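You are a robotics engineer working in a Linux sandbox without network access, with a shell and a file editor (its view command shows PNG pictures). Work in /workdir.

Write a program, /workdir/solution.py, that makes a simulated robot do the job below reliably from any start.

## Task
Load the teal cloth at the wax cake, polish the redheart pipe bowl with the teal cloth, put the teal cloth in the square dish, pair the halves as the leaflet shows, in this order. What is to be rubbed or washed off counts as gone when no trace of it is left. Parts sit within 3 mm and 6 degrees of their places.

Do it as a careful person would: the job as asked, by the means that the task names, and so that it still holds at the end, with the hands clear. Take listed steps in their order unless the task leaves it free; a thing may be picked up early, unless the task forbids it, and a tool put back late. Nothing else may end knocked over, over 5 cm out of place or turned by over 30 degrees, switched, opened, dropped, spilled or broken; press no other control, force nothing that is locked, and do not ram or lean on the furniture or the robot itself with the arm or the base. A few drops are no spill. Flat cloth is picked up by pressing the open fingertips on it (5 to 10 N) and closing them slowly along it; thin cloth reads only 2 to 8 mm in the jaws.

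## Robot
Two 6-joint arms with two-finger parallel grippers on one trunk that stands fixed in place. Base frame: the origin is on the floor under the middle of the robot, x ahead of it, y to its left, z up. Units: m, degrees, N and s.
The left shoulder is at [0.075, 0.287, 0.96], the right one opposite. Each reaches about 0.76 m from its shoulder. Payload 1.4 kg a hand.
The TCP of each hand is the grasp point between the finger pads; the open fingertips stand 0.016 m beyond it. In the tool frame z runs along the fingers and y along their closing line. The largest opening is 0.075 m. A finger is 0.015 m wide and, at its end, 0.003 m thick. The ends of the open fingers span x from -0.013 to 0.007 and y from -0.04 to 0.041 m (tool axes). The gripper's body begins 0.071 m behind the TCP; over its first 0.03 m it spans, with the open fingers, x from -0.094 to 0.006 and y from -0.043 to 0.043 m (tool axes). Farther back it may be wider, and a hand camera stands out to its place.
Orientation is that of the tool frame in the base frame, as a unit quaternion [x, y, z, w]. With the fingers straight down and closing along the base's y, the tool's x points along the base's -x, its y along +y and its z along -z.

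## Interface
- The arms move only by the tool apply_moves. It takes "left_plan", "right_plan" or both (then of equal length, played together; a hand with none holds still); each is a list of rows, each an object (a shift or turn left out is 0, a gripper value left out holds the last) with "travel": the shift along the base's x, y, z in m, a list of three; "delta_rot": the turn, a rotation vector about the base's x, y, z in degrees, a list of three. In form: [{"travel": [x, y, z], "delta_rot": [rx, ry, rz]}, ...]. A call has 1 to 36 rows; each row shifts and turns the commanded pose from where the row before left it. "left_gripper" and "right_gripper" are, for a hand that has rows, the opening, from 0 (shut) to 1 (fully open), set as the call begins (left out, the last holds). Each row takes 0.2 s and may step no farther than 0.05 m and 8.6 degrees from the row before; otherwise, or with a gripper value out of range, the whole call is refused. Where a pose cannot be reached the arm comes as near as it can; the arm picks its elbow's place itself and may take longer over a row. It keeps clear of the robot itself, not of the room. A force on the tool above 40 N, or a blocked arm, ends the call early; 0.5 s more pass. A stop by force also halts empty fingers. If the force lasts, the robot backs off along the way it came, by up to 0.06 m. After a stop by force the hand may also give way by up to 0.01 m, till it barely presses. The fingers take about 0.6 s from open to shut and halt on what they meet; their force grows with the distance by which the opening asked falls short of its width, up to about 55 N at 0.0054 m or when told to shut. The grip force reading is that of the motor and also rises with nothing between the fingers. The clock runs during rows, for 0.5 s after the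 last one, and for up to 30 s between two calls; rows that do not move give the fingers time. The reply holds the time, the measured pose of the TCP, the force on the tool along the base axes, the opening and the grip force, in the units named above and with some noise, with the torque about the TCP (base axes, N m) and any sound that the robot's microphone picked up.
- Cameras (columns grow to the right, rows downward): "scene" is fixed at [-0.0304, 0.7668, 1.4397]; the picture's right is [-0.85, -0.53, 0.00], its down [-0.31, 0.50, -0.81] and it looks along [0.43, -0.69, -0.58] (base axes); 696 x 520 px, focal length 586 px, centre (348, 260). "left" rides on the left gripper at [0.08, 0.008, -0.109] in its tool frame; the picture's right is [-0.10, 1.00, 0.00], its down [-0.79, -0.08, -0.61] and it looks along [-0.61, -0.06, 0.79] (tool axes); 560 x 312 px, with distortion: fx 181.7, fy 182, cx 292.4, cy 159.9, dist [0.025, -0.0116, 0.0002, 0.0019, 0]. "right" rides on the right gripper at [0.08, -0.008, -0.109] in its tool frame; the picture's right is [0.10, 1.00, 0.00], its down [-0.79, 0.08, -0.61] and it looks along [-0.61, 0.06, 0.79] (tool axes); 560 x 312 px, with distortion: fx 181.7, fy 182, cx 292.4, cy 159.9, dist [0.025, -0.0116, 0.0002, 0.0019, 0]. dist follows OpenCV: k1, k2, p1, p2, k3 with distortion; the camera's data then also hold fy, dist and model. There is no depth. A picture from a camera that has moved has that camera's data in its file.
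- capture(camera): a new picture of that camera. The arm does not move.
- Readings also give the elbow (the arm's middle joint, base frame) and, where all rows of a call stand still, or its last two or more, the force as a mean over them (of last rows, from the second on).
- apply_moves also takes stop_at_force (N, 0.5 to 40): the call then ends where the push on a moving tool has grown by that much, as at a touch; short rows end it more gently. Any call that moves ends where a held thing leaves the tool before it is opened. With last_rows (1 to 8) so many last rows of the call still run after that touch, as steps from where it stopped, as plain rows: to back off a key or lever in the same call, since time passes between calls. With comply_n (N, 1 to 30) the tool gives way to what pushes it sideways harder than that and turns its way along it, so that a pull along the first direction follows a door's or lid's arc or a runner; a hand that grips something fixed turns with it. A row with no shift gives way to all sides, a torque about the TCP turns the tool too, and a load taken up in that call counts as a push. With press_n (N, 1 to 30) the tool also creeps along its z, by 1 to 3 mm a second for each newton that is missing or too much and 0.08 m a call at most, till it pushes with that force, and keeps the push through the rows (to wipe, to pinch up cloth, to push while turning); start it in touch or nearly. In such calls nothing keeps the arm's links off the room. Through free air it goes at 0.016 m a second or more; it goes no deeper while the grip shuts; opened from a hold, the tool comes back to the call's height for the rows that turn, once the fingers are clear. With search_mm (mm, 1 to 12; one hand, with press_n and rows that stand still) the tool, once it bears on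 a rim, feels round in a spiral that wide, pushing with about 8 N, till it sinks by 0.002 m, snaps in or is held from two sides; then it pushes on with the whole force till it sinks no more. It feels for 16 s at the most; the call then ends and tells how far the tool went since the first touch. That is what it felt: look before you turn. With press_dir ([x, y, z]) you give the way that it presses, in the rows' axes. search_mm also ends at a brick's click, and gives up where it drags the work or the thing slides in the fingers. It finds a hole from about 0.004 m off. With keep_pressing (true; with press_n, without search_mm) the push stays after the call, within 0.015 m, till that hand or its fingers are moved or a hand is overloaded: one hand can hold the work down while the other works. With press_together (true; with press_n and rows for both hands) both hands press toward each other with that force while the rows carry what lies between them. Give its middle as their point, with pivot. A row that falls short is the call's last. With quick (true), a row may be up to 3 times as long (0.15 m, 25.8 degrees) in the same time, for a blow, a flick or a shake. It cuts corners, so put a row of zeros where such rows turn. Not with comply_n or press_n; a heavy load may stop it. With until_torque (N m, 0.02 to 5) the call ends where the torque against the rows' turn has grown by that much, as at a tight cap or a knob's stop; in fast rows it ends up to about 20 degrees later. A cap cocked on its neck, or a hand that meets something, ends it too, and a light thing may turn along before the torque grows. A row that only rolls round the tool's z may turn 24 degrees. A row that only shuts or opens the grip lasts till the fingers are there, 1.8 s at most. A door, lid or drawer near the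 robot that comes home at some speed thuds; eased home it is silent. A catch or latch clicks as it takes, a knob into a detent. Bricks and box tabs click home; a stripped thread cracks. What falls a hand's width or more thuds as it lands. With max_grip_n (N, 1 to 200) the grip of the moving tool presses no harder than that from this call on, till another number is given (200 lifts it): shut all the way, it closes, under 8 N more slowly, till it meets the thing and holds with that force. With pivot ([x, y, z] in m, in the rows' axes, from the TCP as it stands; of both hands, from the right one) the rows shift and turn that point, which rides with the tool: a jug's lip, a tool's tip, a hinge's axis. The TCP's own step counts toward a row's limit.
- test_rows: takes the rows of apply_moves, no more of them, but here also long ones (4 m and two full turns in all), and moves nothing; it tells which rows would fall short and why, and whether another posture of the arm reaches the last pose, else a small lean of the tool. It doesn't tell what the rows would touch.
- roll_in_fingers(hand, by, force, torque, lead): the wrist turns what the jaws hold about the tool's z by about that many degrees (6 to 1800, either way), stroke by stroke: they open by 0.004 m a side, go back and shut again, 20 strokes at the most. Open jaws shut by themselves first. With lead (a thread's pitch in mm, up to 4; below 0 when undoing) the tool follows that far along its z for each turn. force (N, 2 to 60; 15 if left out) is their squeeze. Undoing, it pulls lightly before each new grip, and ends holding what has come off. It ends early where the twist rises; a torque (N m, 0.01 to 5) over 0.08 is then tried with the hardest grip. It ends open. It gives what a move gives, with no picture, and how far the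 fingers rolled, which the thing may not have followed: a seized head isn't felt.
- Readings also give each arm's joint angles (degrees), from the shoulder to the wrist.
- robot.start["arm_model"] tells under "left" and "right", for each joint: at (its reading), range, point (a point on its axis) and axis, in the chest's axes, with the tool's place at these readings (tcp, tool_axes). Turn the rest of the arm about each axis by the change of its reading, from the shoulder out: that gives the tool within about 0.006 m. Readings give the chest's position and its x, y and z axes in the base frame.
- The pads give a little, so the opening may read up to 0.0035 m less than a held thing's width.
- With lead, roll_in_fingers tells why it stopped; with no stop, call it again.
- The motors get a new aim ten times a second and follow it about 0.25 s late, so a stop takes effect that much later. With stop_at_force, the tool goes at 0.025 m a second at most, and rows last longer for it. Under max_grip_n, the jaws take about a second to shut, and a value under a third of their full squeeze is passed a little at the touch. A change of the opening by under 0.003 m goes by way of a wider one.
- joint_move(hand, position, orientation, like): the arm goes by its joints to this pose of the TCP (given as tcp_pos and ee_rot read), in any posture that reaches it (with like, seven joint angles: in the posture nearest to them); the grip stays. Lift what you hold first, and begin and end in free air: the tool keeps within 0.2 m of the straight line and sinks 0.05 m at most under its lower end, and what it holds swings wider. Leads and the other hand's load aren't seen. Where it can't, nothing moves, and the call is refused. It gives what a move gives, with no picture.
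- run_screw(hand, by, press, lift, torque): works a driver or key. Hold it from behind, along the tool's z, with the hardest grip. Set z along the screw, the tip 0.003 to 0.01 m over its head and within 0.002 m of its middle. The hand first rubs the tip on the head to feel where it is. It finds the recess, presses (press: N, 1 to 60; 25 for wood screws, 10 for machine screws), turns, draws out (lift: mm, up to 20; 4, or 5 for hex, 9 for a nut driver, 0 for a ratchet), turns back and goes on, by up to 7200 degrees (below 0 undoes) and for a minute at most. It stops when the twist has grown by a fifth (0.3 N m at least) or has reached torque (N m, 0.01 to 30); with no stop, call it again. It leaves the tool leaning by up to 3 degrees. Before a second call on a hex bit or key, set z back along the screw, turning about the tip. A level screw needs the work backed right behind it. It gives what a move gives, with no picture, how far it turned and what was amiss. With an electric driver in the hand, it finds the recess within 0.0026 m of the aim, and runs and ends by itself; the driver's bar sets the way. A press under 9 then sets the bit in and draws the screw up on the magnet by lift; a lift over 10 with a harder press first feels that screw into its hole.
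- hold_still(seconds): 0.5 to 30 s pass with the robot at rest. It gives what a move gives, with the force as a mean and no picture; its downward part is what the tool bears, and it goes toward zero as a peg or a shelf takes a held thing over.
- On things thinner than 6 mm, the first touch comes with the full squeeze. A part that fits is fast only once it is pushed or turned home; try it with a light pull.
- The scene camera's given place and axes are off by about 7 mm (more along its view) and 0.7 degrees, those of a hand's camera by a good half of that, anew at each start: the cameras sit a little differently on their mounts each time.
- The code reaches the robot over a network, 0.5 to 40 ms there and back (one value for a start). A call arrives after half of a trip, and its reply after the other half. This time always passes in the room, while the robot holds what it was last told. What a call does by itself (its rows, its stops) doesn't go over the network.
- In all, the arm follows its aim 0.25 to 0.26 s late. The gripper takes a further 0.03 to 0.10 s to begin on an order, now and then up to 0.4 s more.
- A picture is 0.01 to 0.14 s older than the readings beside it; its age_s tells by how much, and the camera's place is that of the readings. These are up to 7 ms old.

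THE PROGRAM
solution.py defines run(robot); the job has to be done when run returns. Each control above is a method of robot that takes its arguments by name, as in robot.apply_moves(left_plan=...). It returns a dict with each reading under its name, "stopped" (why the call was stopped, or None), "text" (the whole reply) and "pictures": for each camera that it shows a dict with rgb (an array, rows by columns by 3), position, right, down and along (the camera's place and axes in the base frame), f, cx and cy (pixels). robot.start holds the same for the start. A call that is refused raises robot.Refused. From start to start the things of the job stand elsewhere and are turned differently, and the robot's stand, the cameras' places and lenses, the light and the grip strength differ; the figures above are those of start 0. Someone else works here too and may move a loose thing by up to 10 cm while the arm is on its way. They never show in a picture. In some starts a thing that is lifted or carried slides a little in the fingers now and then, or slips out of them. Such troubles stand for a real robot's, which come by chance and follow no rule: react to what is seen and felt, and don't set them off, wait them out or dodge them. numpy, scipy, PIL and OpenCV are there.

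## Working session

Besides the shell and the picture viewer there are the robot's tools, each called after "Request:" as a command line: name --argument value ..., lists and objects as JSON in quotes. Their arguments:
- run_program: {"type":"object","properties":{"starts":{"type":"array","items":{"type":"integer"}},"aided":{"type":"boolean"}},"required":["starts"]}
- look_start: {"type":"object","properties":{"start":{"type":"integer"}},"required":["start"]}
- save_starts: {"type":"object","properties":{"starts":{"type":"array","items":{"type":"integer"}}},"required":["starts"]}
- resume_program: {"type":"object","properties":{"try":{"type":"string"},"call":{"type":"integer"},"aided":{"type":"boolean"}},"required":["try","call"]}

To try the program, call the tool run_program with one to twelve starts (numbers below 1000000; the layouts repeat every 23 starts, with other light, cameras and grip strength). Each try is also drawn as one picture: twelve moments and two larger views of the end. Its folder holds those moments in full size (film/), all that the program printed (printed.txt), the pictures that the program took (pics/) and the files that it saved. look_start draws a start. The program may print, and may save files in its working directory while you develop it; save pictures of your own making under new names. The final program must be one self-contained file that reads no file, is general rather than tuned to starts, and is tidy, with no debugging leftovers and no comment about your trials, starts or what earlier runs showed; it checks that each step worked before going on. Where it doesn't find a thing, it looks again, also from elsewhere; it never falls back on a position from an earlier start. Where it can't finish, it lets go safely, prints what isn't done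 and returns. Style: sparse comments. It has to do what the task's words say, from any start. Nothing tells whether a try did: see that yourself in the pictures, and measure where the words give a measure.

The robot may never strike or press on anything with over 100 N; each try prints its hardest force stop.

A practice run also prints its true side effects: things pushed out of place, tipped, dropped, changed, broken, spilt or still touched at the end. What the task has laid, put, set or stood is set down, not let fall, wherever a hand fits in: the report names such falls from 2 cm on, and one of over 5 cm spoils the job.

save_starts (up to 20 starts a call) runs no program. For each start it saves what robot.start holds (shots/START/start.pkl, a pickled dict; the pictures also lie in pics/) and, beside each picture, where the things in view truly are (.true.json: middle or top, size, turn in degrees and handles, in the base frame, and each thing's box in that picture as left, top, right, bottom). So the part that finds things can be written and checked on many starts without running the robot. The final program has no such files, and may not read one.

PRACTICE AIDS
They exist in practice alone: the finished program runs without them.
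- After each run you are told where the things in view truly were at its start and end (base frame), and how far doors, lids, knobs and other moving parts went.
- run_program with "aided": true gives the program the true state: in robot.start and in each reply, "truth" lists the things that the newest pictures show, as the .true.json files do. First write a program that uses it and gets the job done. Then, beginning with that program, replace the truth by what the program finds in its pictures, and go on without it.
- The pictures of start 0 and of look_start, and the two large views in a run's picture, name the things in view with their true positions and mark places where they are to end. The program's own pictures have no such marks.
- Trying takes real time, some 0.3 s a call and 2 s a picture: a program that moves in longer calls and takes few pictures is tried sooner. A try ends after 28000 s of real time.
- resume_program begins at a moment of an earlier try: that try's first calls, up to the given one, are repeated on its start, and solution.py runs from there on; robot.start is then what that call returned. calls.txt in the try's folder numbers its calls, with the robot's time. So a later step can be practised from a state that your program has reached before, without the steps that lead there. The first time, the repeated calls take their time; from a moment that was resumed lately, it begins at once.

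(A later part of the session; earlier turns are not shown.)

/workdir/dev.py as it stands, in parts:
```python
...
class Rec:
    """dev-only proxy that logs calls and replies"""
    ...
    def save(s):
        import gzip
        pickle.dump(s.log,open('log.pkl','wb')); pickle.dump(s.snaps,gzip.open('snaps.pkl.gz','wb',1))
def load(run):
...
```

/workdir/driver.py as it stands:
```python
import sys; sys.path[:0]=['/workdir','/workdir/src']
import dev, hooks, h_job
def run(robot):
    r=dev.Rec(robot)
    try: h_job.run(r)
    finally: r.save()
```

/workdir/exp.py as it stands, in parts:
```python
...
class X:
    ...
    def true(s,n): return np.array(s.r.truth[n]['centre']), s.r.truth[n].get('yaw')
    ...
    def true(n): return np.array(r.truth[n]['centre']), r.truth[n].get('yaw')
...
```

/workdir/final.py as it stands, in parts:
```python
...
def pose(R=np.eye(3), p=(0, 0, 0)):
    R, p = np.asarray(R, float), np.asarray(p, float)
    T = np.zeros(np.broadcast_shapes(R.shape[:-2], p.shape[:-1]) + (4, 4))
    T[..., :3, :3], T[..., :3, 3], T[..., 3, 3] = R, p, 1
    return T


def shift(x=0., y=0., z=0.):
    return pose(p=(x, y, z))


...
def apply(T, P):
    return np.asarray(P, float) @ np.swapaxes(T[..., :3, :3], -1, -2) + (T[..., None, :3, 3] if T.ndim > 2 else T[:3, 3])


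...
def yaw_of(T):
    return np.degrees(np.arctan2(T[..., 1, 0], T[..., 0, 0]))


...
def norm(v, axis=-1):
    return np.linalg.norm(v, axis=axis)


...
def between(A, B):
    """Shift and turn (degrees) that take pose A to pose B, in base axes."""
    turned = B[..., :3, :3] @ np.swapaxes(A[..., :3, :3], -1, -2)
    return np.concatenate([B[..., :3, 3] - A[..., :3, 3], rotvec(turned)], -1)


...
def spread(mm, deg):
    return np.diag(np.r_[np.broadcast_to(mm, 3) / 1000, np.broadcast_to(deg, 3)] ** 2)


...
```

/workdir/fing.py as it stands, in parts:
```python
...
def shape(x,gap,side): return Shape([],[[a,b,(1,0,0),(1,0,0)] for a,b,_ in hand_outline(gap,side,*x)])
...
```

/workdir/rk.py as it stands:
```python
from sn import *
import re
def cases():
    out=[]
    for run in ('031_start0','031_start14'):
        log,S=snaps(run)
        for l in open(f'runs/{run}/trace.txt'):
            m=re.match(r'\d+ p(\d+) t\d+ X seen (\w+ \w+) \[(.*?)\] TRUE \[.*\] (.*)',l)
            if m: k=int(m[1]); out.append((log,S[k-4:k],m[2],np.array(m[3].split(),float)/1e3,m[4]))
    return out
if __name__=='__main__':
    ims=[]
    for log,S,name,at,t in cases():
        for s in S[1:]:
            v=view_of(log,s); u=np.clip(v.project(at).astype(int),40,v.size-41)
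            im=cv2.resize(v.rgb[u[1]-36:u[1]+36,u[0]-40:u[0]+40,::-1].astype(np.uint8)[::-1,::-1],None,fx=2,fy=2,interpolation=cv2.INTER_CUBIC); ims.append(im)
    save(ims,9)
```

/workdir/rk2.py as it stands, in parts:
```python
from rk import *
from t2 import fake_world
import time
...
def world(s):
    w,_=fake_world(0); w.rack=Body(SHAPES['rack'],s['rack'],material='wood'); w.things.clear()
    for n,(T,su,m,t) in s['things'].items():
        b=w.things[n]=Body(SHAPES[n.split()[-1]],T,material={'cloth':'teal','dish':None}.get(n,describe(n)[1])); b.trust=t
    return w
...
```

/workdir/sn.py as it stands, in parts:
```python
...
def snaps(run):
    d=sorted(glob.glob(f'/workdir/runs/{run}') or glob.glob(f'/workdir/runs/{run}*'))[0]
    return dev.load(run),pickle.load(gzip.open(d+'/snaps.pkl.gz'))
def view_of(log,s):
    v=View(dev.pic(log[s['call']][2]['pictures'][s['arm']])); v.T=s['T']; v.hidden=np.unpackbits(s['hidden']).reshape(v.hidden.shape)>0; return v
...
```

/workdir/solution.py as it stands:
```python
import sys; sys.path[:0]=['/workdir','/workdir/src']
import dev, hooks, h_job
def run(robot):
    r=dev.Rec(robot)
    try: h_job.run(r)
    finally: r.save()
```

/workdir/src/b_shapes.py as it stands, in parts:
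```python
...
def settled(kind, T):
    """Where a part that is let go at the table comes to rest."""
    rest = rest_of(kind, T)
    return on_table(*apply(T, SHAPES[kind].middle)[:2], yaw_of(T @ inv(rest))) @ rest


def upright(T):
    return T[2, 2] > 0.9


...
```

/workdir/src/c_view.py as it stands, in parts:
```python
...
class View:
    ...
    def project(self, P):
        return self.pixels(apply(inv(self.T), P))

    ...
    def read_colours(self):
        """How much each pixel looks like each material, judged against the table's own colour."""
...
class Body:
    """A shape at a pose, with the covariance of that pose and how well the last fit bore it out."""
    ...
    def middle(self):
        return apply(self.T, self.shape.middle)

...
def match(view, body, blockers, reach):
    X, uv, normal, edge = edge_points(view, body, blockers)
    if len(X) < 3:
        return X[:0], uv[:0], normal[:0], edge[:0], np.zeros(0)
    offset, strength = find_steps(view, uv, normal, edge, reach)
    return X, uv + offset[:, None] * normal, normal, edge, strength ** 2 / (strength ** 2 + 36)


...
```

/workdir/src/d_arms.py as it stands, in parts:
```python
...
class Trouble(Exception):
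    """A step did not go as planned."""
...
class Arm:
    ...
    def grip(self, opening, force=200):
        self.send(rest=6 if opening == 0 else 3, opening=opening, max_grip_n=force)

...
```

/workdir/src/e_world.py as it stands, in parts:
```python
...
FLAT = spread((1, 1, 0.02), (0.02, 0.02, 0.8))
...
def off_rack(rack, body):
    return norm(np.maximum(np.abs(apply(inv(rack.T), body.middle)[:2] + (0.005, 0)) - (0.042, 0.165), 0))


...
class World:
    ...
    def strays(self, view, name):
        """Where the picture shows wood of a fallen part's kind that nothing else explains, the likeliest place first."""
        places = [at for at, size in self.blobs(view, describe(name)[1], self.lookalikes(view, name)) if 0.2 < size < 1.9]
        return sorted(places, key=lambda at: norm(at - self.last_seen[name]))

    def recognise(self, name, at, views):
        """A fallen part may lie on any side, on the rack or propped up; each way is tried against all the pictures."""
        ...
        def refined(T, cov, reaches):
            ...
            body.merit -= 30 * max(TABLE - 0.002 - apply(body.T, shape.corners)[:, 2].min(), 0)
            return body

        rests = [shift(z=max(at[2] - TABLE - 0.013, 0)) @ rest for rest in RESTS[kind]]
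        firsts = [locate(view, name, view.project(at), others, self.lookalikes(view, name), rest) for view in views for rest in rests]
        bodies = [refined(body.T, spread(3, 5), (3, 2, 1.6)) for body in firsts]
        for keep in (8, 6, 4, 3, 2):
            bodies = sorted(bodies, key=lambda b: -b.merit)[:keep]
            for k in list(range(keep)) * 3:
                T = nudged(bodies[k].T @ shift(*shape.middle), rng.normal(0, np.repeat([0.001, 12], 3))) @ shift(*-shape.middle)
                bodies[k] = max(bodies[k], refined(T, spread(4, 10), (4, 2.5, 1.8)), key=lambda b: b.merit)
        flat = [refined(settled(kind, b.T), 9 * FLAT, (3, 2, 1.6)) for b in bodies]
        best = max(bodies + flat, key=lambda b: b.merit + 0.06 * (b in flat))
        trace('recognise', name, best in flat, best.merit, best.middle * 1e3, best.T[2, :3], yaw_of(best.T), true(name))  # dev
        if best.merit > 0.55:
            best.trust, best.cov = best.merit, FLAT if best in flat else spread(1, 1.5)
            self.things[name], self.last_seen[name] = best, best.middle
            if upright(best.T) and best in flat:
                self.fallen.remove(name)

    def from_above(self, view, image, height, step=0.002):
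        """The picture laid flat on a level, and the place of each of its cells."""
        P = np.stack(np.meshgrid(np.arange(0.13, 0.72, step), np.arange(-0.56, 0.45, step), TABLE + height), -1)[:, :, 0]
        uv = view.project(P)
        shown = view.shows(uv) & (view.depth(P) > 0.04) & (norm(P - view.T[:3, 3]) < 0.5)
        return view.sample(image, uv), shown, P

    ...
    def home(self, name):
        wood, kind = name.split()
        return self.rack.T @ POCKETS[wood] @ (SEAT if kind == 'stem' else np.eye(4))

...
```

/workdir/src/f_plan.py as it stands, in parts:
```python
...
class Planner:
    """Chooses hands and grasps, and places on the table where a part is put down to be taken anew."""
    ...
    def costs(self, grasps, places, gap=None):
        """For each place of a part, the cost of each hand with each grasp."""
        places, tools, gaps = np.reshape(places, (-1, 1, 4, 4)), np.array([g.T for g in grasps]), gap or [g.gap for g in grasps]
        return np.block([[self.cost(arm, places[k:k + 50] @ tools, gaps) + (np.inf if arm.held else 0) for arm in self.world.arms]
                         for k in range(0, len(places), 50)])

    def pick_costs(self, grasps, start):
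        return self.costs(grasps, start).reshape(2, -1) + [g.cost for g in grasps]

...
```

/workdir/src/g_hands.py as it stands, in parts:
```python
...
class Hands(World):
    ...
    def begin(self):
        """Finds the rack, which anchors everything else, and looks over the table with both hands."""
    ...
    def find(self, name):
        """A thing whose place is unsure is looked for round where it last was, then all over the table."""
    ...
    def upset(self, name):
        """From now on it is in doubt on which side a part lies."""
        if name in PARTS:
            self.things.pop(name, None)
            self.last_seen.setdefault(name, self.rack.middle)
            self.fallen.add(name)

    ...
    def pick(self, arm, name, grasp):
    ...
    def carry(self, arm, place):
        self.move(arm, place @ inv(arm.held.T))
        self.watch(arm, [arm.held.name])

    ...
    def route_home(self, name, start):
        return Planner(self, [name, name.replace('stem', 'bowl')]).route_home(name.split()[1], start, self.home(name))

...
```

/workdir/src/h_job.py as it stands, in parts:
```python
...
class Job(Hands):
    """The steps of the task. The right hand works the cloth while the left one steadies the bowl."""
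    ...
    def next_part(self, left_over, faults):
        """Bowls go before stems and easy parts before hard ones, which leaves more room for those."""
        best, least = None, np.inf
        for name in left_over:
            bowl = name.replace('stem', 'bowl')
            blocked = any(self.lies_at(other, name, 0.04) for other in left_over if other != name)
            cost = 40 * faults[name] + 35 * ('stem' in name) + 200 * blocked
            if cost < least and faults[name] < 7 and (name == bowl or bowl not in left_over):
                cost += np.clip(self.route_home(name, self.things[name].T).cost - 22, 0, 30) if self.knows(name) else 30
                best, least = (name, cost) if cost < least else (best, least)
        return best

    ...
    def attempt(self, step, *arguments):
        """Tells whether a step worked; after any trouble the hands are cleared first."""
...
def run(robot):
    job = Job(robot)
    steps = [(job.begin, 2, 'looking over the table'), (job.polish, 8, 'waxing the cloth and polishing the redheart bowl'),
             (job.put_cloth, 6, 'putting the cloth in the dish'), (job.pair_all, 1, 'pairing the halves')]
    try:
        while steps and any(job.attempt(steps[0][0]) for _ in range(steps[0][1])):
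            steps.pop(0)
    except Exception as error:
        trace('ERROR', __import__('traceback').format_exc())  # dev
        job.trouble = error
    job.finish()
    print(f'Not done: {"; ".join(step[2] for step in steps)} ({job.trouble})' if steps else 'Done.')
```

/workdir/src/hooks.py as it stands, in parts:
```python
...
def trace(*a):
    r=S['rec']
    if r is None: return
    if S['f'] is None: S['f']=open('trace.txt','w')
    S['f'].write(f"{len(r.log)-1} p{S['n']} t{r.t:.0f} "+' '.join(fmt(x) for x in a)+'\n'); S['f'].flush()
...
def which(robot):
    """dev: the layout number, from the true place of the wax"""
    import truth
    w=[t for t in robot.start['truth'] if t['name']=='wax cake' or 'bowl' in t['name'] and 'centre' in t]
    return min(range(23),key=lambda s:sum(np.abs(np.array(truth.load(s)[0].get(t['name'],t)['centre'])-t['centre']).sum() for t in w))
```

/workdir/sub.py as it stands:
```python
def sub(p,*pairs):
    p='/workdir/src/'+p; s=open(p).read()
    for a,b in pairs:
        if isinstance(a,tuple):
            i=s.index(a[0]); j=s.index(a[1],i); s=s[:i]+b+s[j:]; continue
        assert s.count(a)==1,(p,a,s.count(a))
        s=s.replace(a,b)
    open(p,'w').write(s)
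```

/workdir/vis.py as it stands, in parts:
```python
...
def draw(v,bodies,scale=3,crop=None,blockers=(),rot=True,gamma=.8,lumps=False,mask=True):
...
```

View /workdir/v/a.jpg

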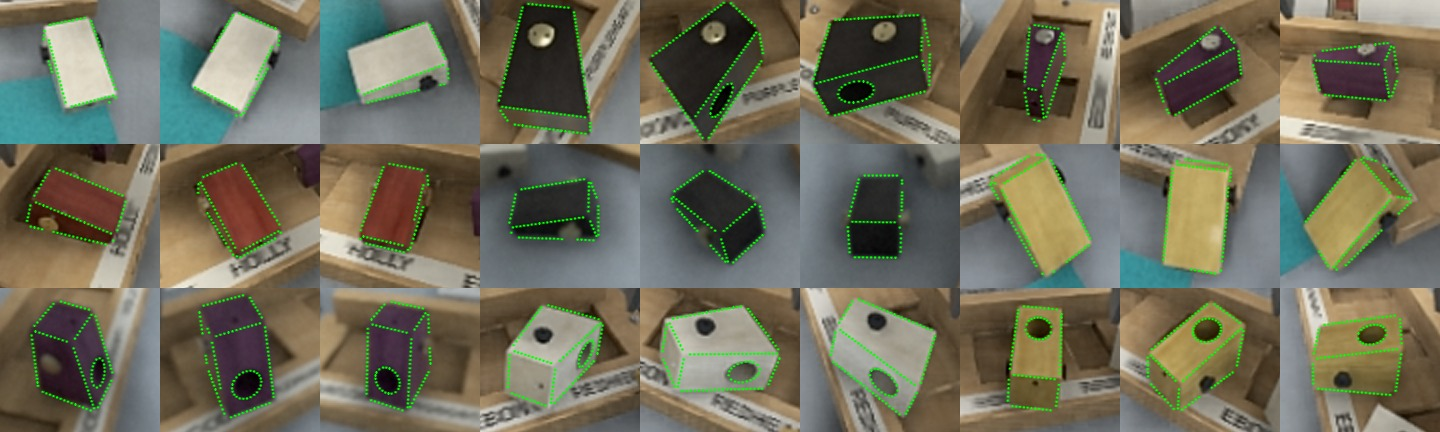

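```bash
cd /workdir && python - <<'E'
from sub import sub
sub('e_world.py',("b.merit + 0.06 * (b in flat))","b.merit + 0.06 * (b in flat) + 0.02 * upright(b.T))"),("        if best.merit > 0.55:\n            best.trust","        if best.merit > 0.52:\n            best.trust"))
E
cat > rk3.py <<'E'
from rk2 import *
for run in ('025_start0','025_start14','029_start34'):
    log,S=snaps(run); seen=set()
    for l in open(f'runs/{run}/trace.txt'):
        m=re.match(r'\d+ p(\d+) t\d+ recognise (\w+ \w+) \[(.*?)\] \[(.*?)\] (\S+) TRUE \[.*\] (.*)',l)
        if not m or (m[2],m[6][-3:]) in seen: continue
        seen.add((m[2],m[6][-3:])); k=int(m[1]); name=m[2]; old=np.array(m[4].split(),float)/1e3; sc=np.array(m[3].split(),float); sc[:3]/=1000 if len(sc)==6 else 1
        w=world(S[k-1]); V=[view_of(log,s) for s in S[k-3:k]]
        for v in V: v.read_colours()
        w.things.pop(name,None); w.fallen.add(name); w.last_seen[name]=old
        st=w.strays(V[1],name); w.recognise(name,st[0] if st else old,V); b=w.things.get(name); kind=name.split()[1]
        print(name[:3],kind,len(st),'old',sc.argmax(),round(sc.max()),m[5],'true',m[6],'|',b and (int(np.argmax([x[2,:3]@b.T[2,:3] for x in RESTS[kind]])),round(float(b.merit),2),np.round((b.middle-old)*1e3).tolist(),round(yaw_of(b.T)),bool(b.cov is FLAT)))
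F=pickle.load(open('v/found.pkl','rb'))
for i,(log,S,name,at,t) in enumerate(cases()):
    w=world(S[0]); w.bare[:]=(w.CELLS[:,0]>.19)&(w.CELLS[:,1]>w.rack.T[1,3]-.46)
    for n,T in F[4*(i>3):i+1]: w.things[n]=Body(SHAPES[n.split()[1]],T)
    r=Planner(w,[name]).route_home(name.split()[1],w.things[name].T,w.home(name)); print(name,round(r.cost,1),r.last,end=' | ')
E
python rk3.py
```

```text
box bowl 1 old 4 76 -141.67 true -80.0 90 | (4, 0.87, [0.0, -2.0, 3.0], -118, False)
box bowl 1 old 0 89 -121.16 true -121.0 0 | (0, 0.93, [0.0, -1.0, 2.0], -121, False)
hol stem 2 old 0 90 -14.90 true -15.0 15 | (0, 0.89, [-0.0, -0.0, 0.0], -15, True)
ebo bowl 1 old 0 87 -167.06 true -167.0 0 | (0, 0.86, [-0.0, -0.0, -0.0], -167, True)Traceback (most recent call last):
  File "/workdir/rk3.py", line 11, in <module>
    st=w.strays(V[1],name); w.recognise(name,st[0] if st else old,V); b=w.things.get(name); kind=name.split()[1]
                            ~~~~~~~~~~~^^^^^^^^^^^^^^^^^^^^^^^^^^^^^
  File "/workdir/src/e_world.py", line 344, in recognise
    bodies = [refined(body.T, spread(3, 5), (3, 2, 1.6)) for body in firsts]
                      ^^^^^^
AttributeError: 'NoneType' object has no attribute 'T'
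```

```bash
cd /workdir && python - <<'E'
from sub import sub
sub('e_world.py',("for body in firsts]","for body in firsts if body]"),
("            for k in list(range(keep)) * 3:","            for k in list(range(len(bodies))) * 3:"),
(("        flat = [refined(settled","    def from_above"),'''        best = max(bodies, key=lambda b: b.merit + 0.02 * upright(b.T), default=None)
        trace('recognise', name, *([best.merit, best.middle * 1e3, best.T[2, :3], yaw_of(best.T)] if best else []), true(name))  # dev
        if best and best.merit > 0.52:
            best.trust, best.cov, flat = best.merit, spread(1, 1.5), settled(kind, best.T)
            if abs(apply(flat, shape.middle)[2] - best.middle[2]) < 0.0045 and norm(between(flat, best.T)[3:]) < 9:
                best.T, best.cov = flat, FLAT
                self.fallen -= {name} if upright(flat) else set()
            self.things[name], self.last_seen[name] = best, best.middle

'''))
E
python rk3.py
```

```text
box bowl 1 old 4 76 -141.67 true -80.0 90 | (4, 0.87, [0.0, -2.0, 3.0], -118, False)
box bowl 1 old 0 89 -121.16 true -121.0 0 | (0, 0.93, [0.0, -1.0, 2.0], -121, False)
hol stem 2 old 0 90 -14.90 true -15.0 15 | (0, 0.88, [0.0, -0.0, 0.0], -15, True)
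ebo bowl 1 old 0 87 -167.06 true -167.0 0 | (0, 0.87, [-0.0, 0.0, 0.0], -167, True)
pur stem 1 old 1 89 7.88 true 7.0 180 | None
hol bowl 1 old 3 90 126.10 true 126.0 90 | (3, 0.88, [-0.0, -0.0, -1.0], 126, True)
hol bowl 1 old 0 87 -2.35 true -3.0 0 | (0, 0.87, [-0.0, -0.0, -0.0], -2, True)
ebo stem 1 old 0 82 17.97 true 18.0 15 | (0, 0.74, [0.0, -0.0, 0.0], 17, True)
box stem 1 old 4 81 141.68 true 139.0 90 | (4, 0.8, [0.0, -1.0, -0.0], 139, True)
pur bowl 1 old 0 89 -90.66 true -90.0 0 | (0, 0.9, [-0.0, -1.0, -1.0], -90, True)
box bowl 2 old 3 86 146.81 true 148.0 90 | (3, 0.88, [-0.0, -1.0, -1.0], 147, True)
box bowl 2 old 0 83 -29.33 true -29.0 0 | (0, 0.83, [-1.0, -0.0, -1.0], -29, True)
box bowl 2 old 2 88 -19.04 true -19.0 90 | (2, 0.86, [1.0, 1.0, 1.0], -19, True)
box bowl 1 old 0 91 -120.87 true -121.0 0 | (0, 0.86, [-1.0, -0.0, -1.0], -121, True)Traceback (most recent call last):
  File "/workdir/rk3.py", line 17, in <module>
    r=Planner(w,[name]).route_home(name.split()[1],w.things[name].T,w.home(name)); print(name,round(r.cost,1),r.last,end=' | ')
      ^^^^^^^
NameError: name 'Planner' is not defined
```

```bash
cd /workdir && sed -i 's/^from t2 import fake_world/from t2 import fake_world\nfrom f_plan import */' rk2.py && grep recognise runs/025_start0/trace.txt | cut -c1-150 | head -7; python - <<'E'
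from rk2 import *
log,S=snaps('025_start0'); ims=[]
for l in open('runs/025_start0/trace.txt'):
    m=re.match(r'\d+ p(\d+) t\d+ recognise (purpleheart stem|boxwood bowl) \[(.*?)\] \[(.*?)\]',l)
    if not m: continue
    k=int(m[1]); name=m[2]; old=np.array(m[4].split(),float)/1e3
    w=world(S[k-1]); V=[view_of(log,s) for s in S[k-3:k]]
    for v in V: v.read_colours()
    w.things.pop(name,None); w.fallen.add(name); w.last_seen[name]=old
    st=w.strays(V[1],name); print(k,name,old,st,[s['score'] for s in S[k-3:k]])
    w.recognise(name,old,V); b=w.things.get(name)
    if b: print(b.merit,b.middle*1e3,between(settled(name.split()[1],b.T),b.T)*[1e3,1e3,1e3,1,1,1]); b.support=1
    for v in V:
        u=np.clip(v.project(old).astype(int),40,v.size-41); ims.append(draw(v,[b] if b else [],2,(u[0]-40,u[1]-36,u[0]+40,u[1]+36),[w.rack],mask=True))
save(ims,9)
E
```

```text
60 p23 t112 recognise boxwood bowl [34868.6 27923.3 25140.1 26.7 75.9 59.8] [334.1 6.1 763.6] -141.67 TRUE [-256.0, -93.0, 22.0] -80.0 90
95 p36 t180 recognise boxwood bowl [89102.6 74212.6 40765.6 42.7 35.3 40.2] [267.9 -2.2 756.4] -121.16 TRUE [-324.0, -102.0, 17.0] -121.0 0
121 p45 t236 recognise holly stem [90.2 77.5 27.6 31.6 30.7] [324.5 105.2 746.8] -14.90 TRUE [-268.0, 6.0, 5.0] -15.0 15
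148 p54 t289 recognise ebony bowl [86606.2 62661.1 43799.9 44.6 38.8 37.4] [519.3 161.3 754.3] -167.06 TRUE [-73.0, 61.0, 17.0] -167.0 0
173 p61 t340 recognise purpleheart stem [81.2 88.9 44.4 40.6 19.0] [188.4 205.1 747.5] 7.88 TRUE [-400.0, 103.0, 11.0] 7.0 180
198 p70 t395 recognise holly bowl [40179.9 55647.6 58928.7 89.6 34.0 32.2] [436.6 147.3 757.0] 126.10 TRUE [-153.0, 50.0, 17.0] 126.0 90
229 p82 t451 recognise holly bowl [87478.7 53841.5 50230.5 50.1 40.1 34.2] [429.8 123.0 754.6] -2.35 TRUE [-163.0, 23.0, 17.0] -3.0 0
23 boxwood bowl [0.33 0.01 0.76] [array([0.34, 0.01, 0.75])] [np.float64(0.885825858106176), np.float64(0.8056064766998478), np.float64(0.8756240370263734)]
0.868872867774351 [334.31   4.59 762.35] [0. 0. 0. 0. 0. 0.]
36 boxwood bowl [ 0.27 -0.    0.76] [array([ 0.27, -0.  ,  0.75])] [np.float64(0.5490142910314969), np.float64(0.5860449092794363), np.float64(0.8230500824036683)]
0.9296482803048022 [268.19  -3.41 758.93] [-0.07 -0.12  4.63 -0.5   0.29  0.  ]
61 purpleheart stem [0.19 0.21 0.75] [array([0.2 , 0.2 , 0.75])] [np.float64(0.8869279700212743), np.float64(0.9032842646686445), np.float64(0.8005238537668601)]
```

View /workdir/v/a.jpg

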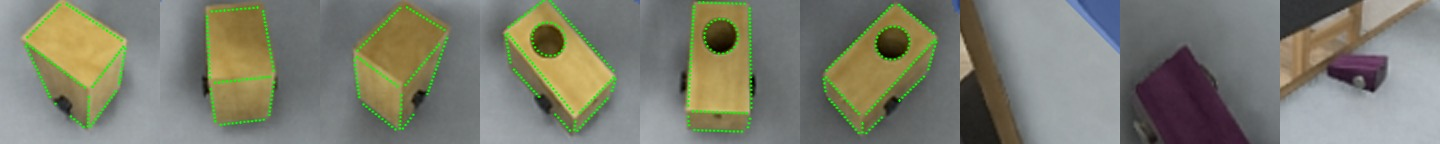

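```bash
cd /workdir && python - <<'E'
from sub import sub
sub('e_world.py',("best.middle[2]) < 0.0045 and","best.middle[2]) < 0.0065 and"))
E
python - <<'E'
from rk2 import *
F=pickle.load(open('v/found.pkl','rb'))
for i,(log,S,name,at,t) in enumerate(cases()):
    w=world(S[0]); w.bare[:]=(w.CELLS[:,0]>.19)&(w.CELLS[:,1]>w.rack.T[1,3]-.46)
    for n,T in F[4*(i>3):i+1]: w.things[n]=Body(SHAPES[n.split()[1]],T)
    r=Planner(w,[name]).route_home(name.split()[1],w.things[name].T,w.home(name)); print(name,round(r.cost,1),r.last,end=' | ')
E
sed -n '/def pair_all/,/def attempt/p' src/h_job.py | head -5; grep -c . runs/031_start14/calls.txt
```

```text
holly stem 11.9 True | ebony bowl 6.5 False | purpleheart stem 9.2 False | redheart stem 12.0 True | ebony stem 22.8 False | boxwood stem 8.0 False | purpleheart bowl 7.2 False | holly bowl 6.9 False | boxwood bowl inf True |     def pair_all(self):
        """Seats every part, then looks over the whole rack and does again whatever has not stayed in its place."""
        faults = dict.fromkeys(PARTS, 0)
        left_over = sorted(PARTS, key=lambda name: name != BOWL)
        for _ in range(3):
155
```

```bash
cd /workdir && python - <<'E'
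from rk2 import *
F=pickle.load(open('v/found.pkl','rb'))
i=8; log,S,name,at,t=cases()[i]
w=world(S[0]); w.bare[:]=(w.CELLS[:,0]>.19)&(w.CELLS[:,1]>w.rack.T[1,3]-.46)
for n,T in F[4:]: w.things[n]=Body(SHAPES[n.split()[1]],T)
p=Planner(w,[name]); T=w.things[name].T; print(T[:3,3],w.rack.T[:3,3],w.home(name)[:3,3])
print(p.pick_costs(GRASPS['bowl'][0],T).min(1),p.pick_costs(GRASPS['bowl'][1],T).min(1),p.pick_costs(GRASPS['bowl'][2],T).min(1))
print(p.costs(GRASPS['bowl'][0],w.home(name),RACK_GAP).min())
print({n:np.round(b.middle*1e3).tolist() for n,b in w.things.items()})
E
```

```text
[ 0.58 -0.04  0.76] [ 0.61 -0.02  0.74] [0.61 0.1  0.75]
[0.14 0.14] [0.14 0.14] [1.19 1.19]
inf
{'holly stem': [516.0, -247.0, 747.0], 'cloth': [476.0, -128.0, 743.0], 'wax': [350.0, -211.0, 754.0], 'ebony bowl': [319.0, 72.0, 754.0], 'purpleheart stem': [623.0, -229.0, 747.0], 'redheart stem': [531.0, -321.0, 747.0], 'redheart bowl': [487.0, -434.0, 754.0], 'ebony stem': [615.0, 197.0, 747.0], 'boxwood stem': [544.0, -172.0, 757.0], 'purpleheart bowl': [587.0, 61.0, 778.0], 'holly bowl': [584.0, -114.0, 773.0], 'boxwood bowl': [581.0, -42.0, 771.0]}
```

```bash
cd /workdir && python - <<'E'
from sub import sub
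sub('h_job.py',('''        """Bowls go before stems and easy parts before hard ones, which leaves more room for those."""''','''        """Strays go first, bowls before stems and easy parts before hard ones, which leaves more room for those."""'''),
("""            cost = 40 * faults[name] + 35 * ('stem' in name) + 200 * blocked
""","""            stray = name in self.fallen or name in self.things and off_rack(self.rack, self.things[name]) == 0
            cost = 40 * faults[name] + 35 * ('stem' in name) + 200 * blocked - 100 * stray
"""))
E
cat > x_rack.py <<'E'
import sys; sys.path[:0]=['/workdir','/workdir/src']
import dev, hooks
from h_job import *
def run(robot):
    r=dev.Rec(robot)
    try:
        j=Job(r); j.begin(); lay=hooks.which(robot)
        names={20:['holly bowl','holly stem','boxwood bowl'],13:['ebony bowl','ebony stem','holly bowl']}[lay]
        for i,name in enumerate(names):
            kind=name.split()[1]
            def drop():
                start=j.find(name).T; p=Planner(j,[name]); grasps=GRASPS[kind][2]
                x=(-.015,-.03,-.04)[i]; y=(.02,-.035,.045)[i] if lay==20 else (-.09,-.025,-.02)[i]
                Rs=Rotation.random(60,random_state=lay*10+i).as_matrix()
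                goals=np.array([j.rack.T@pose(R,(x,y,.08))@shift(*-SHAPES[kind].middle) for R in Rs]); table=p.costs(grasps,goals)
                first=p.pick_costs(grasps,start).ravel(); k=(first+table.min(0)).argmin(); goal=goals[table[:,k].argmin()]
                arm,g=j.arms[k//len(grasps)],grasps[k%len(grasps)]
                if not np.isfinite((first+table.min(0))[k]): raise Trouble('no drop')
                j.pick(arm,name,g); j.carry(arm,goal); arm.held=None; j.last_seen[name]=apply(goal,SHAPES[kind].middle); arm.grip(OPEN); j.upset(name)
                trace('X dropped',name)
            any(j.attempt(drop) for _ in range(2))
            any(j.attempt(j.pair,name) for _ in range(4))
    except Exception:
        trace('ERROR', __import__('traceback').format_exc())
    finally: r.save()
E
cp x_rack.py solution.py
```

```text
(no output)
```

Request:
run_program --starts '[20,13]' --aided true

```text
start 20: the program ran to its end; ended at 559 s after 294 calls; force stops 0; side effects: none; picture: runs/032_start20/film.png
truly, at the start (base frame, m): teal cloth middle [0.505, -0.148, 0.742], its own corners [[0.458, -0.101, 0.742], [0.467, -0.2, 0.742], [0.551, -0.195, 0.742], [0.542, -0.095, 0.742]], 100% lying open; wax cake middle [0.316, -0.15, 0.755], turned -127.0 degrees; redheart pipe bowl middle [0.573, -0.44, 0.757], turned 59.0 degrees; square dish top [0.345, -0.36, 0.744], turned -93.0 degrees; boxwood pipe bowl middle [0.536, 0.059, 0.757], turned -59.0 degrees; boxwood pipe stem middle [0.448, -0.27, 0.745], turned 2.0 degrees; purpleheart pipe bowl middle [0.384, 0.194, 0.757], turned 128.0 degrees; purpleheart pipe stem middle [0.651, -0.25, 0.745], turned -1.0 degrees; holly pipe bowl middle [0.555, 0.192, 0.757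], turned -18.0 degrees; holly pipe stem middle [0.537, -0.236, 0.745], turned -26.0 degrees; ebony pipe bowl middle [0.328, 0.068, 0.757], turned 5.0 degrees; ebony pipe stem middle [0.724, -0.26, 0.745], turned 5.0 degrees; redheart pipe stem middle [0.477, -0.342, 0.745], turned -9.0 degrees; square dish middle [0.345, -0.36, 0.748], turned -93.0 degrees
truly, at the end (base frame, m): teal cloth middle [0.505, -0.148, 0.742], its own corners [[0.458, -0.101, 0.742], [0.467, -0.2, 0.742], [0.551, -0.195, 0.742], [0.542, -0.095, 0.742]], 100% lying open; wax cake middle [0.316, -0.15, 0.755], turned -127.0 degrees; redheart pipe bowl middle [0.573, -0.44, 0.757], turned 59.0 degrees; square dish top [0.345, -0.36, 0.744], turned -93.0 degrees; boxwood pipe bowl middle [0.635, 0.084, 0.767], turned 0.0 degrees; boxwood pipe stem middle [0.448, -0.27, 0.745], turned 2.0 degrees; purpleheart pipe bowl middle [0.384, 0.194, 0.757], turned 128.0 degrees; purpleheart pipe stem middle [0.651, -0.25, 0.745], turned -1.0 degrees; holly pipe bowl middle [0.635, -0.04, 0.767], turned 1.0 degrees; holly pipe stem middle [0.635, -0.043, 0.784], turned 2.0 degrees; ebony pipe bowl middle [0.328, 0.068, 0.757], turned 5.0 degrees; ebony pipe stem middle [0.724, -0.26, 0.745], turned 5.0 degrees; redheart pipe stem middle [0.477, -0.342, 0.745], turned -9.0 degrees; square dish middle [0.345, -0.36, 0.748], turned -93.0 degrees; leaflet middle [0.852, 0.074, 0.873], turned -89.0 degrees; thumb nut middle [0.617, 0.335, 0.769], turned -90.0 degrees
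Setback: the grip on the holly bowl is not square.
Setback: the holly bowl is not where it was.
Setback: the boxwood bowl is not where it was.

start 13: the program ran to its end; ended at 660 s after 306 calls; force stops 0; side effects: none; picture: runs/032_start13/film.png
truly, at the start (base frame, m): teal cloth middle [0.455, -0.048, 0.742], its own corners [[0.408, -0.001, 0.742], [0.417, -0.1, 0.742], [0.501, -0.094, 0.742], [0.492, 0.005, 0.742]], 100% lying open; wax cake middle [0.354, -0.043, 0.755], turned 26.0 degrees; redheart pipe bowl middle [0.491, -0.326, 0.757], turned 156.0 degrees; square dish top [0.244, -0.274, 0.744], turned -99.0 degrees; boxwood pipe bowl middle [0.494, 0.119, 0.757], turned -110.0 degrees; boxwood pipe stem middle [0.316, -0.164, 0.745], turned 7.0 degrees; purpleheart pipe bowl middle [0.402, 0.238, 0.757], turned 139.0 degrees; purpleheart pipe stem middle [0.626, -0.179, 0.745], turned -20.0 degrees; holly pipe bowl middle [0.536, 0.324, 0.757], turned -25.0 degrees; holly pipe stem middle [0.501, -0.127, 0.745], turned -23.0 degrees; ebony pipe bowl middle [0.388, 0.103, 0.757], turned -71.0 degrees; ebony pipe stem middle [0.616, -0.254, 0.745], turned -12.0 degrees; redheart pipe stem middle [0.489, -0.23, 0.745], turned -35.0 degrees; square dish middle [0.244, -0.274, 0.748], turned -99.0 degrees; small drill bush middle [0.425, 0.439, 0.758], turned -90.0 degrees; small drill bush middle [0.425, 0.481, 0.758], turned -90.0 degrees
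truly, at the end (base frame, m): teal cloth middle [0.449, -0.047, 0.742], its own corners [[0.402, -0.001, 0.742], [0.412, -0.1, 0.742], [0.496, -0.094, 0.742], [0.486, 0.006, 0.742]], 100% lying open; wax cake middle [0.354, -0.043, 0.755], turned 26.0 degrees; redheart pipe bowl middle [0.491, -0.326, 0.757], turned 156.0 degrees; square dish top [0.244, -0.274, 0.744], turned -99.0 degrees; boxwood pipe bowl middle [0.494, 0.121, 0.757], turned -110.0 degrees; boxwood pipe stem middle [0.316, -0.164, 0.745], turned 7.0 degrees; purpleheart pipe bowl middle [0.402, 0.238, 0.757], turned 139.0 degrees; purpleheart pipe stem middle [0.626, -0.179, 0.745], turned -20.0 degrees; holly pipe bowl middle [0.585, 0.06, 0.767], turned -1.0 degrees; holly pipe stem middle [0.501, -0.127, 0.745], turned -23.0 degrees; ebony pipe bowl middle [0.584, -0.003, 0.767], turned 0.0 degrees; ebony pipe stem middle [0.585, -0.004, 0.783], turned 1.0 degrees; redheart pipe stem middle [0.489, -0.23, 0.745], turned -35.0 degrees; leaflet middle [0.773, -0.028, 0.873], turned -89.0 degrees; square dish middle [0.244, -0.274, 0.748], turned -99.0 degrees; thumb nut middle [0.567, 0.435, 0.769], turned -90.0 degrees
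Setback: the ebony bowl has moved.
```

```bash
cd /workdir && cp driver.py solution.py; for r in runs/032_start*; do echo $r; grep -h "X \|TROUBLE\|ERROR\|recognise\|LEG\|DONE\|DRAG\|SLID" $r/trace.txt | cut -c1-150; done
```

```text
runs/032_start13
36 p15 t66 TROUBLE the ebony bowl has moved
49 p20 t94 X dropped ebony bowl
60 p24 t118 recognise ebony bowl 0.93 [482.2 -64.7 758.5] [0.2 -1.0 0.0] -75.62 TRUE [-111.0, -117.0, 19.0] -76.0 90
60 p24 t118 LEG ebony bowl right False 12.45 tilt 100.00 gap 66.70 [318.3 45.8] -6.87
90 p36 t186 recognise ebony bowl 0.86 [316.9 53.0 757.4] [0.2 -1.0 -0.0] -6.44 TRUE [-277.0, 3.0, 17.0] -6.0 90
90 p36 t186 LEG ebony bowl left False 5.40 tilt 36.00 gap 66.70 [270.0 20.0] 120.00
123 p49 t265 recognise ebony bowl 0.80 [271.9 19.2 755.7] [-0.0 0.0 1.0] 120.44 TRUE [-322.0, -35.0, 17.0] 120.0 0
123 p49 t265 LEG ebony bowl right True 15.51 tilt 38.00 gap 52.00 [595.2 -9.8] -0.06
151 p61 t321 DONE ebony bowl TRUE [0.0, -62.0, 27.0] 0.0 0
167 p66 t353 X dropped ebony stem
177 p70 t374 recognise ebony stem 0.75 [565.4 29.2 762.1] [-0.0 0.0 1.0] 83.76 TRUE [-31.0, -23.0, 21.0] 84.0 15
177 p70 t374 LEG ebony stem right True 14.92 tilt 51.00 gap 52.00 [594.9 -9.6] -0.18
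205 p81 t429 DONE ebony stem TRUE [0.0, -64.0, 43.0] 1.0 0
220 p86 t464 X dropped holly bowl
228 p90 t477 recognise holly bowl 0.87 [501.0 51.6 755.1] [-0.3 -0.0 -1.0] -75.24 TRUE [-94.0, 0.0, 11.0] -75.0 165
228 p90 t477 LEG holly bowl left False 11.04 tilt 140.00 gap 52.00 [328.6 71.4] -36.87
259 p103 t548 recognise holly bowl 0.84 [329.6 56.4 764.3] [-1.0 0.0 -0.0] -10.99 TRUE [-267.0, 2.0, 22.0] 53.0 90
259 p103 t548 LEG holly bowl left False 5.09 tilt 52.00 gap 52.00 [270.0 20.0] -120.00
285 p114 t613 recognise holly bowl 0.84 [267.9 21.6 755.8] [-0.0 -0.0 1.0] -119.31 TRUE [-326.0, -32.0, 17.0] -120.0 0
285 p114 t613 LEG holly bowl left True 14.64 tilt 51.00 gap 52.00 [595.2 52.1] -0.06
306 p123 t660 DONE holly bowl TRUE [0.0, 0.0, 27.0] -1.0 0
runs/032_start20
47 p19 t80 X dropped holly bowl
57 p23 t102 recognise holly bowl 0.91 [631.9 -28.7 769.7] [-0.2 0.0 1.0] -85.27 TRUE [-3.0, 6.0, 32.0] -86.0 12
57 p23 t102 LEG holly bowl right False 27.13 tilt 48.00 gap 66.90 [400.0 0.0] 0.00
66 p26 t122 TROUBLE the grip on the holly bowl is not square
67 p26 t123 LEG holly bowl right False 26.98 tilt 58.00 gap 66.90 [400.0 0.0] 0.00
69 p27 t126 TROUBLE the holly bowl is not where it was
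77 p31 t138 recognise holly bowl 0.93 [634.0 -9.0 770.9] [-0.0 0.0 1.0] -104.10 TRUE [-1.0, 27.0, 33.0] -104.0 0
77 p31 t138 LEG holly bowl right False 25.59 tilt 54.00 gap 66.90 [400.0 0.0] 0.00
95 p39 t170 LEG holly bowl right True 11.78 tilt 48.00 gap 52.00 [635.1 -35.8] -0.22
118 p48 t210 DONE holly bowl TRUE [0.0, -0.0, 27.0] 0.0 0
131 p53 t232 X dropped holly stem
140 p57 t246 recognise holly stem 0.85 [625.3 -94.8 763.1] [-0.1 0.1 1.0] -9.84 TRUE [-10.0, -60.0, 20.0] -11.0 9
140 p57 t246 LEG holly stem right True 13.13 tilt 58.00 gap 52.00 [635.1 -35.7] -0.28
162 p66 t282 DONE holly stem TRUE [0.0, -1.0, 43.0] 0.0 0
175 p71 t308 X dropped boxwood bowl
185 p75 t329 recognise boxwood bowl 0.34 [631.4 -6.6 779.1] [1.0 0.1 0.3] 140.80 TRUE [11.0, 62.0, 35.0] 0.0 82
194 p79 t354 recognise boxwood bowl 0.80 [643.1 26.9 773.6] [-1.0 -0.0 0.1] -0.26 TRUE [11.0, 62.0, 35.0] 0.0 82
194 p79 t354 LEG boxwood bowl left False 10.80 tilt 148.00 gap 52.00 [394.4 13.2] 23.13
196 p80 t367 TROUBLE the boxwood bowl is not where it was
199 p81 t372 LEG boxwood bowl left False 10.48 tilt 132.00 gap 52.00 [394.4 13.2] 23.13
230 p93 t431 recognise boxwood bowl 0.70 [399.2 -1.4 763.7] [-1.0 0.0 0.0] -14.05 TRUE [-234.0, 31.0, 22.0] 113.0 90
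230 p93 t431 LEG boxwood bowl right False 5.00 tilt 52.00 gap 52.00 [410.0 0.0] 0.00
265 p105 t507 recognise boxwood bowl 0.88 [410.1 -0.4 755.2] [-0.0 -0.0 1.0] -0.60 TRUE [-225.0, 33.0, 17.0] 0.0 0
265 p105 t507 LEG boxwood bowl left True 12.19 tilt 51.00 gap 52.00 [635.6 88.0] -0.22
294 p116 t559 DONE boxwood bowl TRUE [0.0, 124.0, 27.0] 0.0 0
```

```bash
cd /workdir && for r in runs/02[0-9]*; do [ -f $r/trace.txt ] && grep " red \[\| rubbed " $r/trace.txt | tr -d '[]' | awk -v r=${r:5} '$4=="red"{s=s" "$7} $4=="rubbed"{s=s" ("int($5)")"} END{if(s)print r,s}'; done; python - <<'E'
import sys; sys.path[:0]=['/workdir','/workdir/src']
import dev
L=dev.load('029_start34')
t=[x for n,kw,r in L for x in r.get('truth',[]) if 'redheart pipe bowl' in x['name'] or 'cloth' in x['name'] or 'wax' in x['name']]
print({k for x in t for k in x})
E
```

```text
024_start35  51.7 (207) 58.5 (199) 68.3 (195) 101.2 (210) 100.1
024_start40  53.2 (225) 60.3 (218) 102.2 (212) 100.9
024_start41  53.9 (239) 62.8 (218) 90.5 (213) 93.1 (242) 95.3 97.0 (207) 99.1 (218) 97.8
024_start45  49.8 (241) 58.9 (5) (11) (236) 100.8 (8) (19) (28) (39) (50) (171) 100.0
029_start34  51.2 (201) 56.4 (213) 100.2 (212) 98.5
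029_start58  49.8 (225) 60.0 (181) 98.6 (187) 99.1
{'centre', 'tilt', 'name', 'size', 'corners', 'lies_open', 'own_corners', 'foot_top_z', 'yaw', 'top_z'}
```

```bash
cd /workdir && grep " red \[" runs/024_start41/trace.txt | cut -c1-70; grep " red \[" runs/024_start35/trace.txt | cut -c1-70; python - <<'E'
from sn import *
import re
ims=[]
for run in ('024_start41','024_start35'):
    log,S=snaps(run)
    for l in open(f'runs/{run}/trace.txt'):
        m=re.match(r'\d+ p(\d+) t\d+ red ',l)
        if m:
            s=S[int(m[1])-1]; v=view_of(log,s); u=v.project(apply(s['things']['redheart bowl'][0],(0,0,.02))).astype(int)
            im=cv2.resize(v.rgb[u[1]-36:u[1]+36,u[0]-30:u[0]+30,::-1].astype(np.uint8)[::-1,::-1],None,fx=3,fy=3,interpolation=cv2.INTER_CUBIC); cv2.putText(im,m[1],(4,18),0,.6,(0,255,0),2); ims.append(im)
save(ims,8)
E
```

```text
94 p31 t178 red [46.1 50.6 53.9 57.6 61.4]
107 p33 t211 red [53.8 59.1 62.8 66.5 71.6]
118 p35 t237 red [67.9 83.2 90.5 98.4 104.7]
129 p37 t263 red [43.3 86.7 93.1 101.4 105.9]
141 p39 t290 red [74.5 87.8 95.3 102.3 107.9]
171 p47 t354 red [81.6 90.3 97.0 102.0 106.7]
184 p49 t387 red [84.0 92.4 99.1 103.9 108.8]
195 p51 t412 red [78.6 91.2 97.8 104.2 109.3]
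131 p49 t222 red [44.3 48.1 51.7 56.0 62.6]
144 p51 t253 red [47.5 53.5 58.5 62.6 69.4]
155 p53 t279 red [57.5 63.7 68.3 73.4 80.9]
166 p55 t304 red [84.4 94.5 101.2 107.8 118.9]
177 p57 t328 red [80.7 92.9 100.1 107.4 118.1]
```

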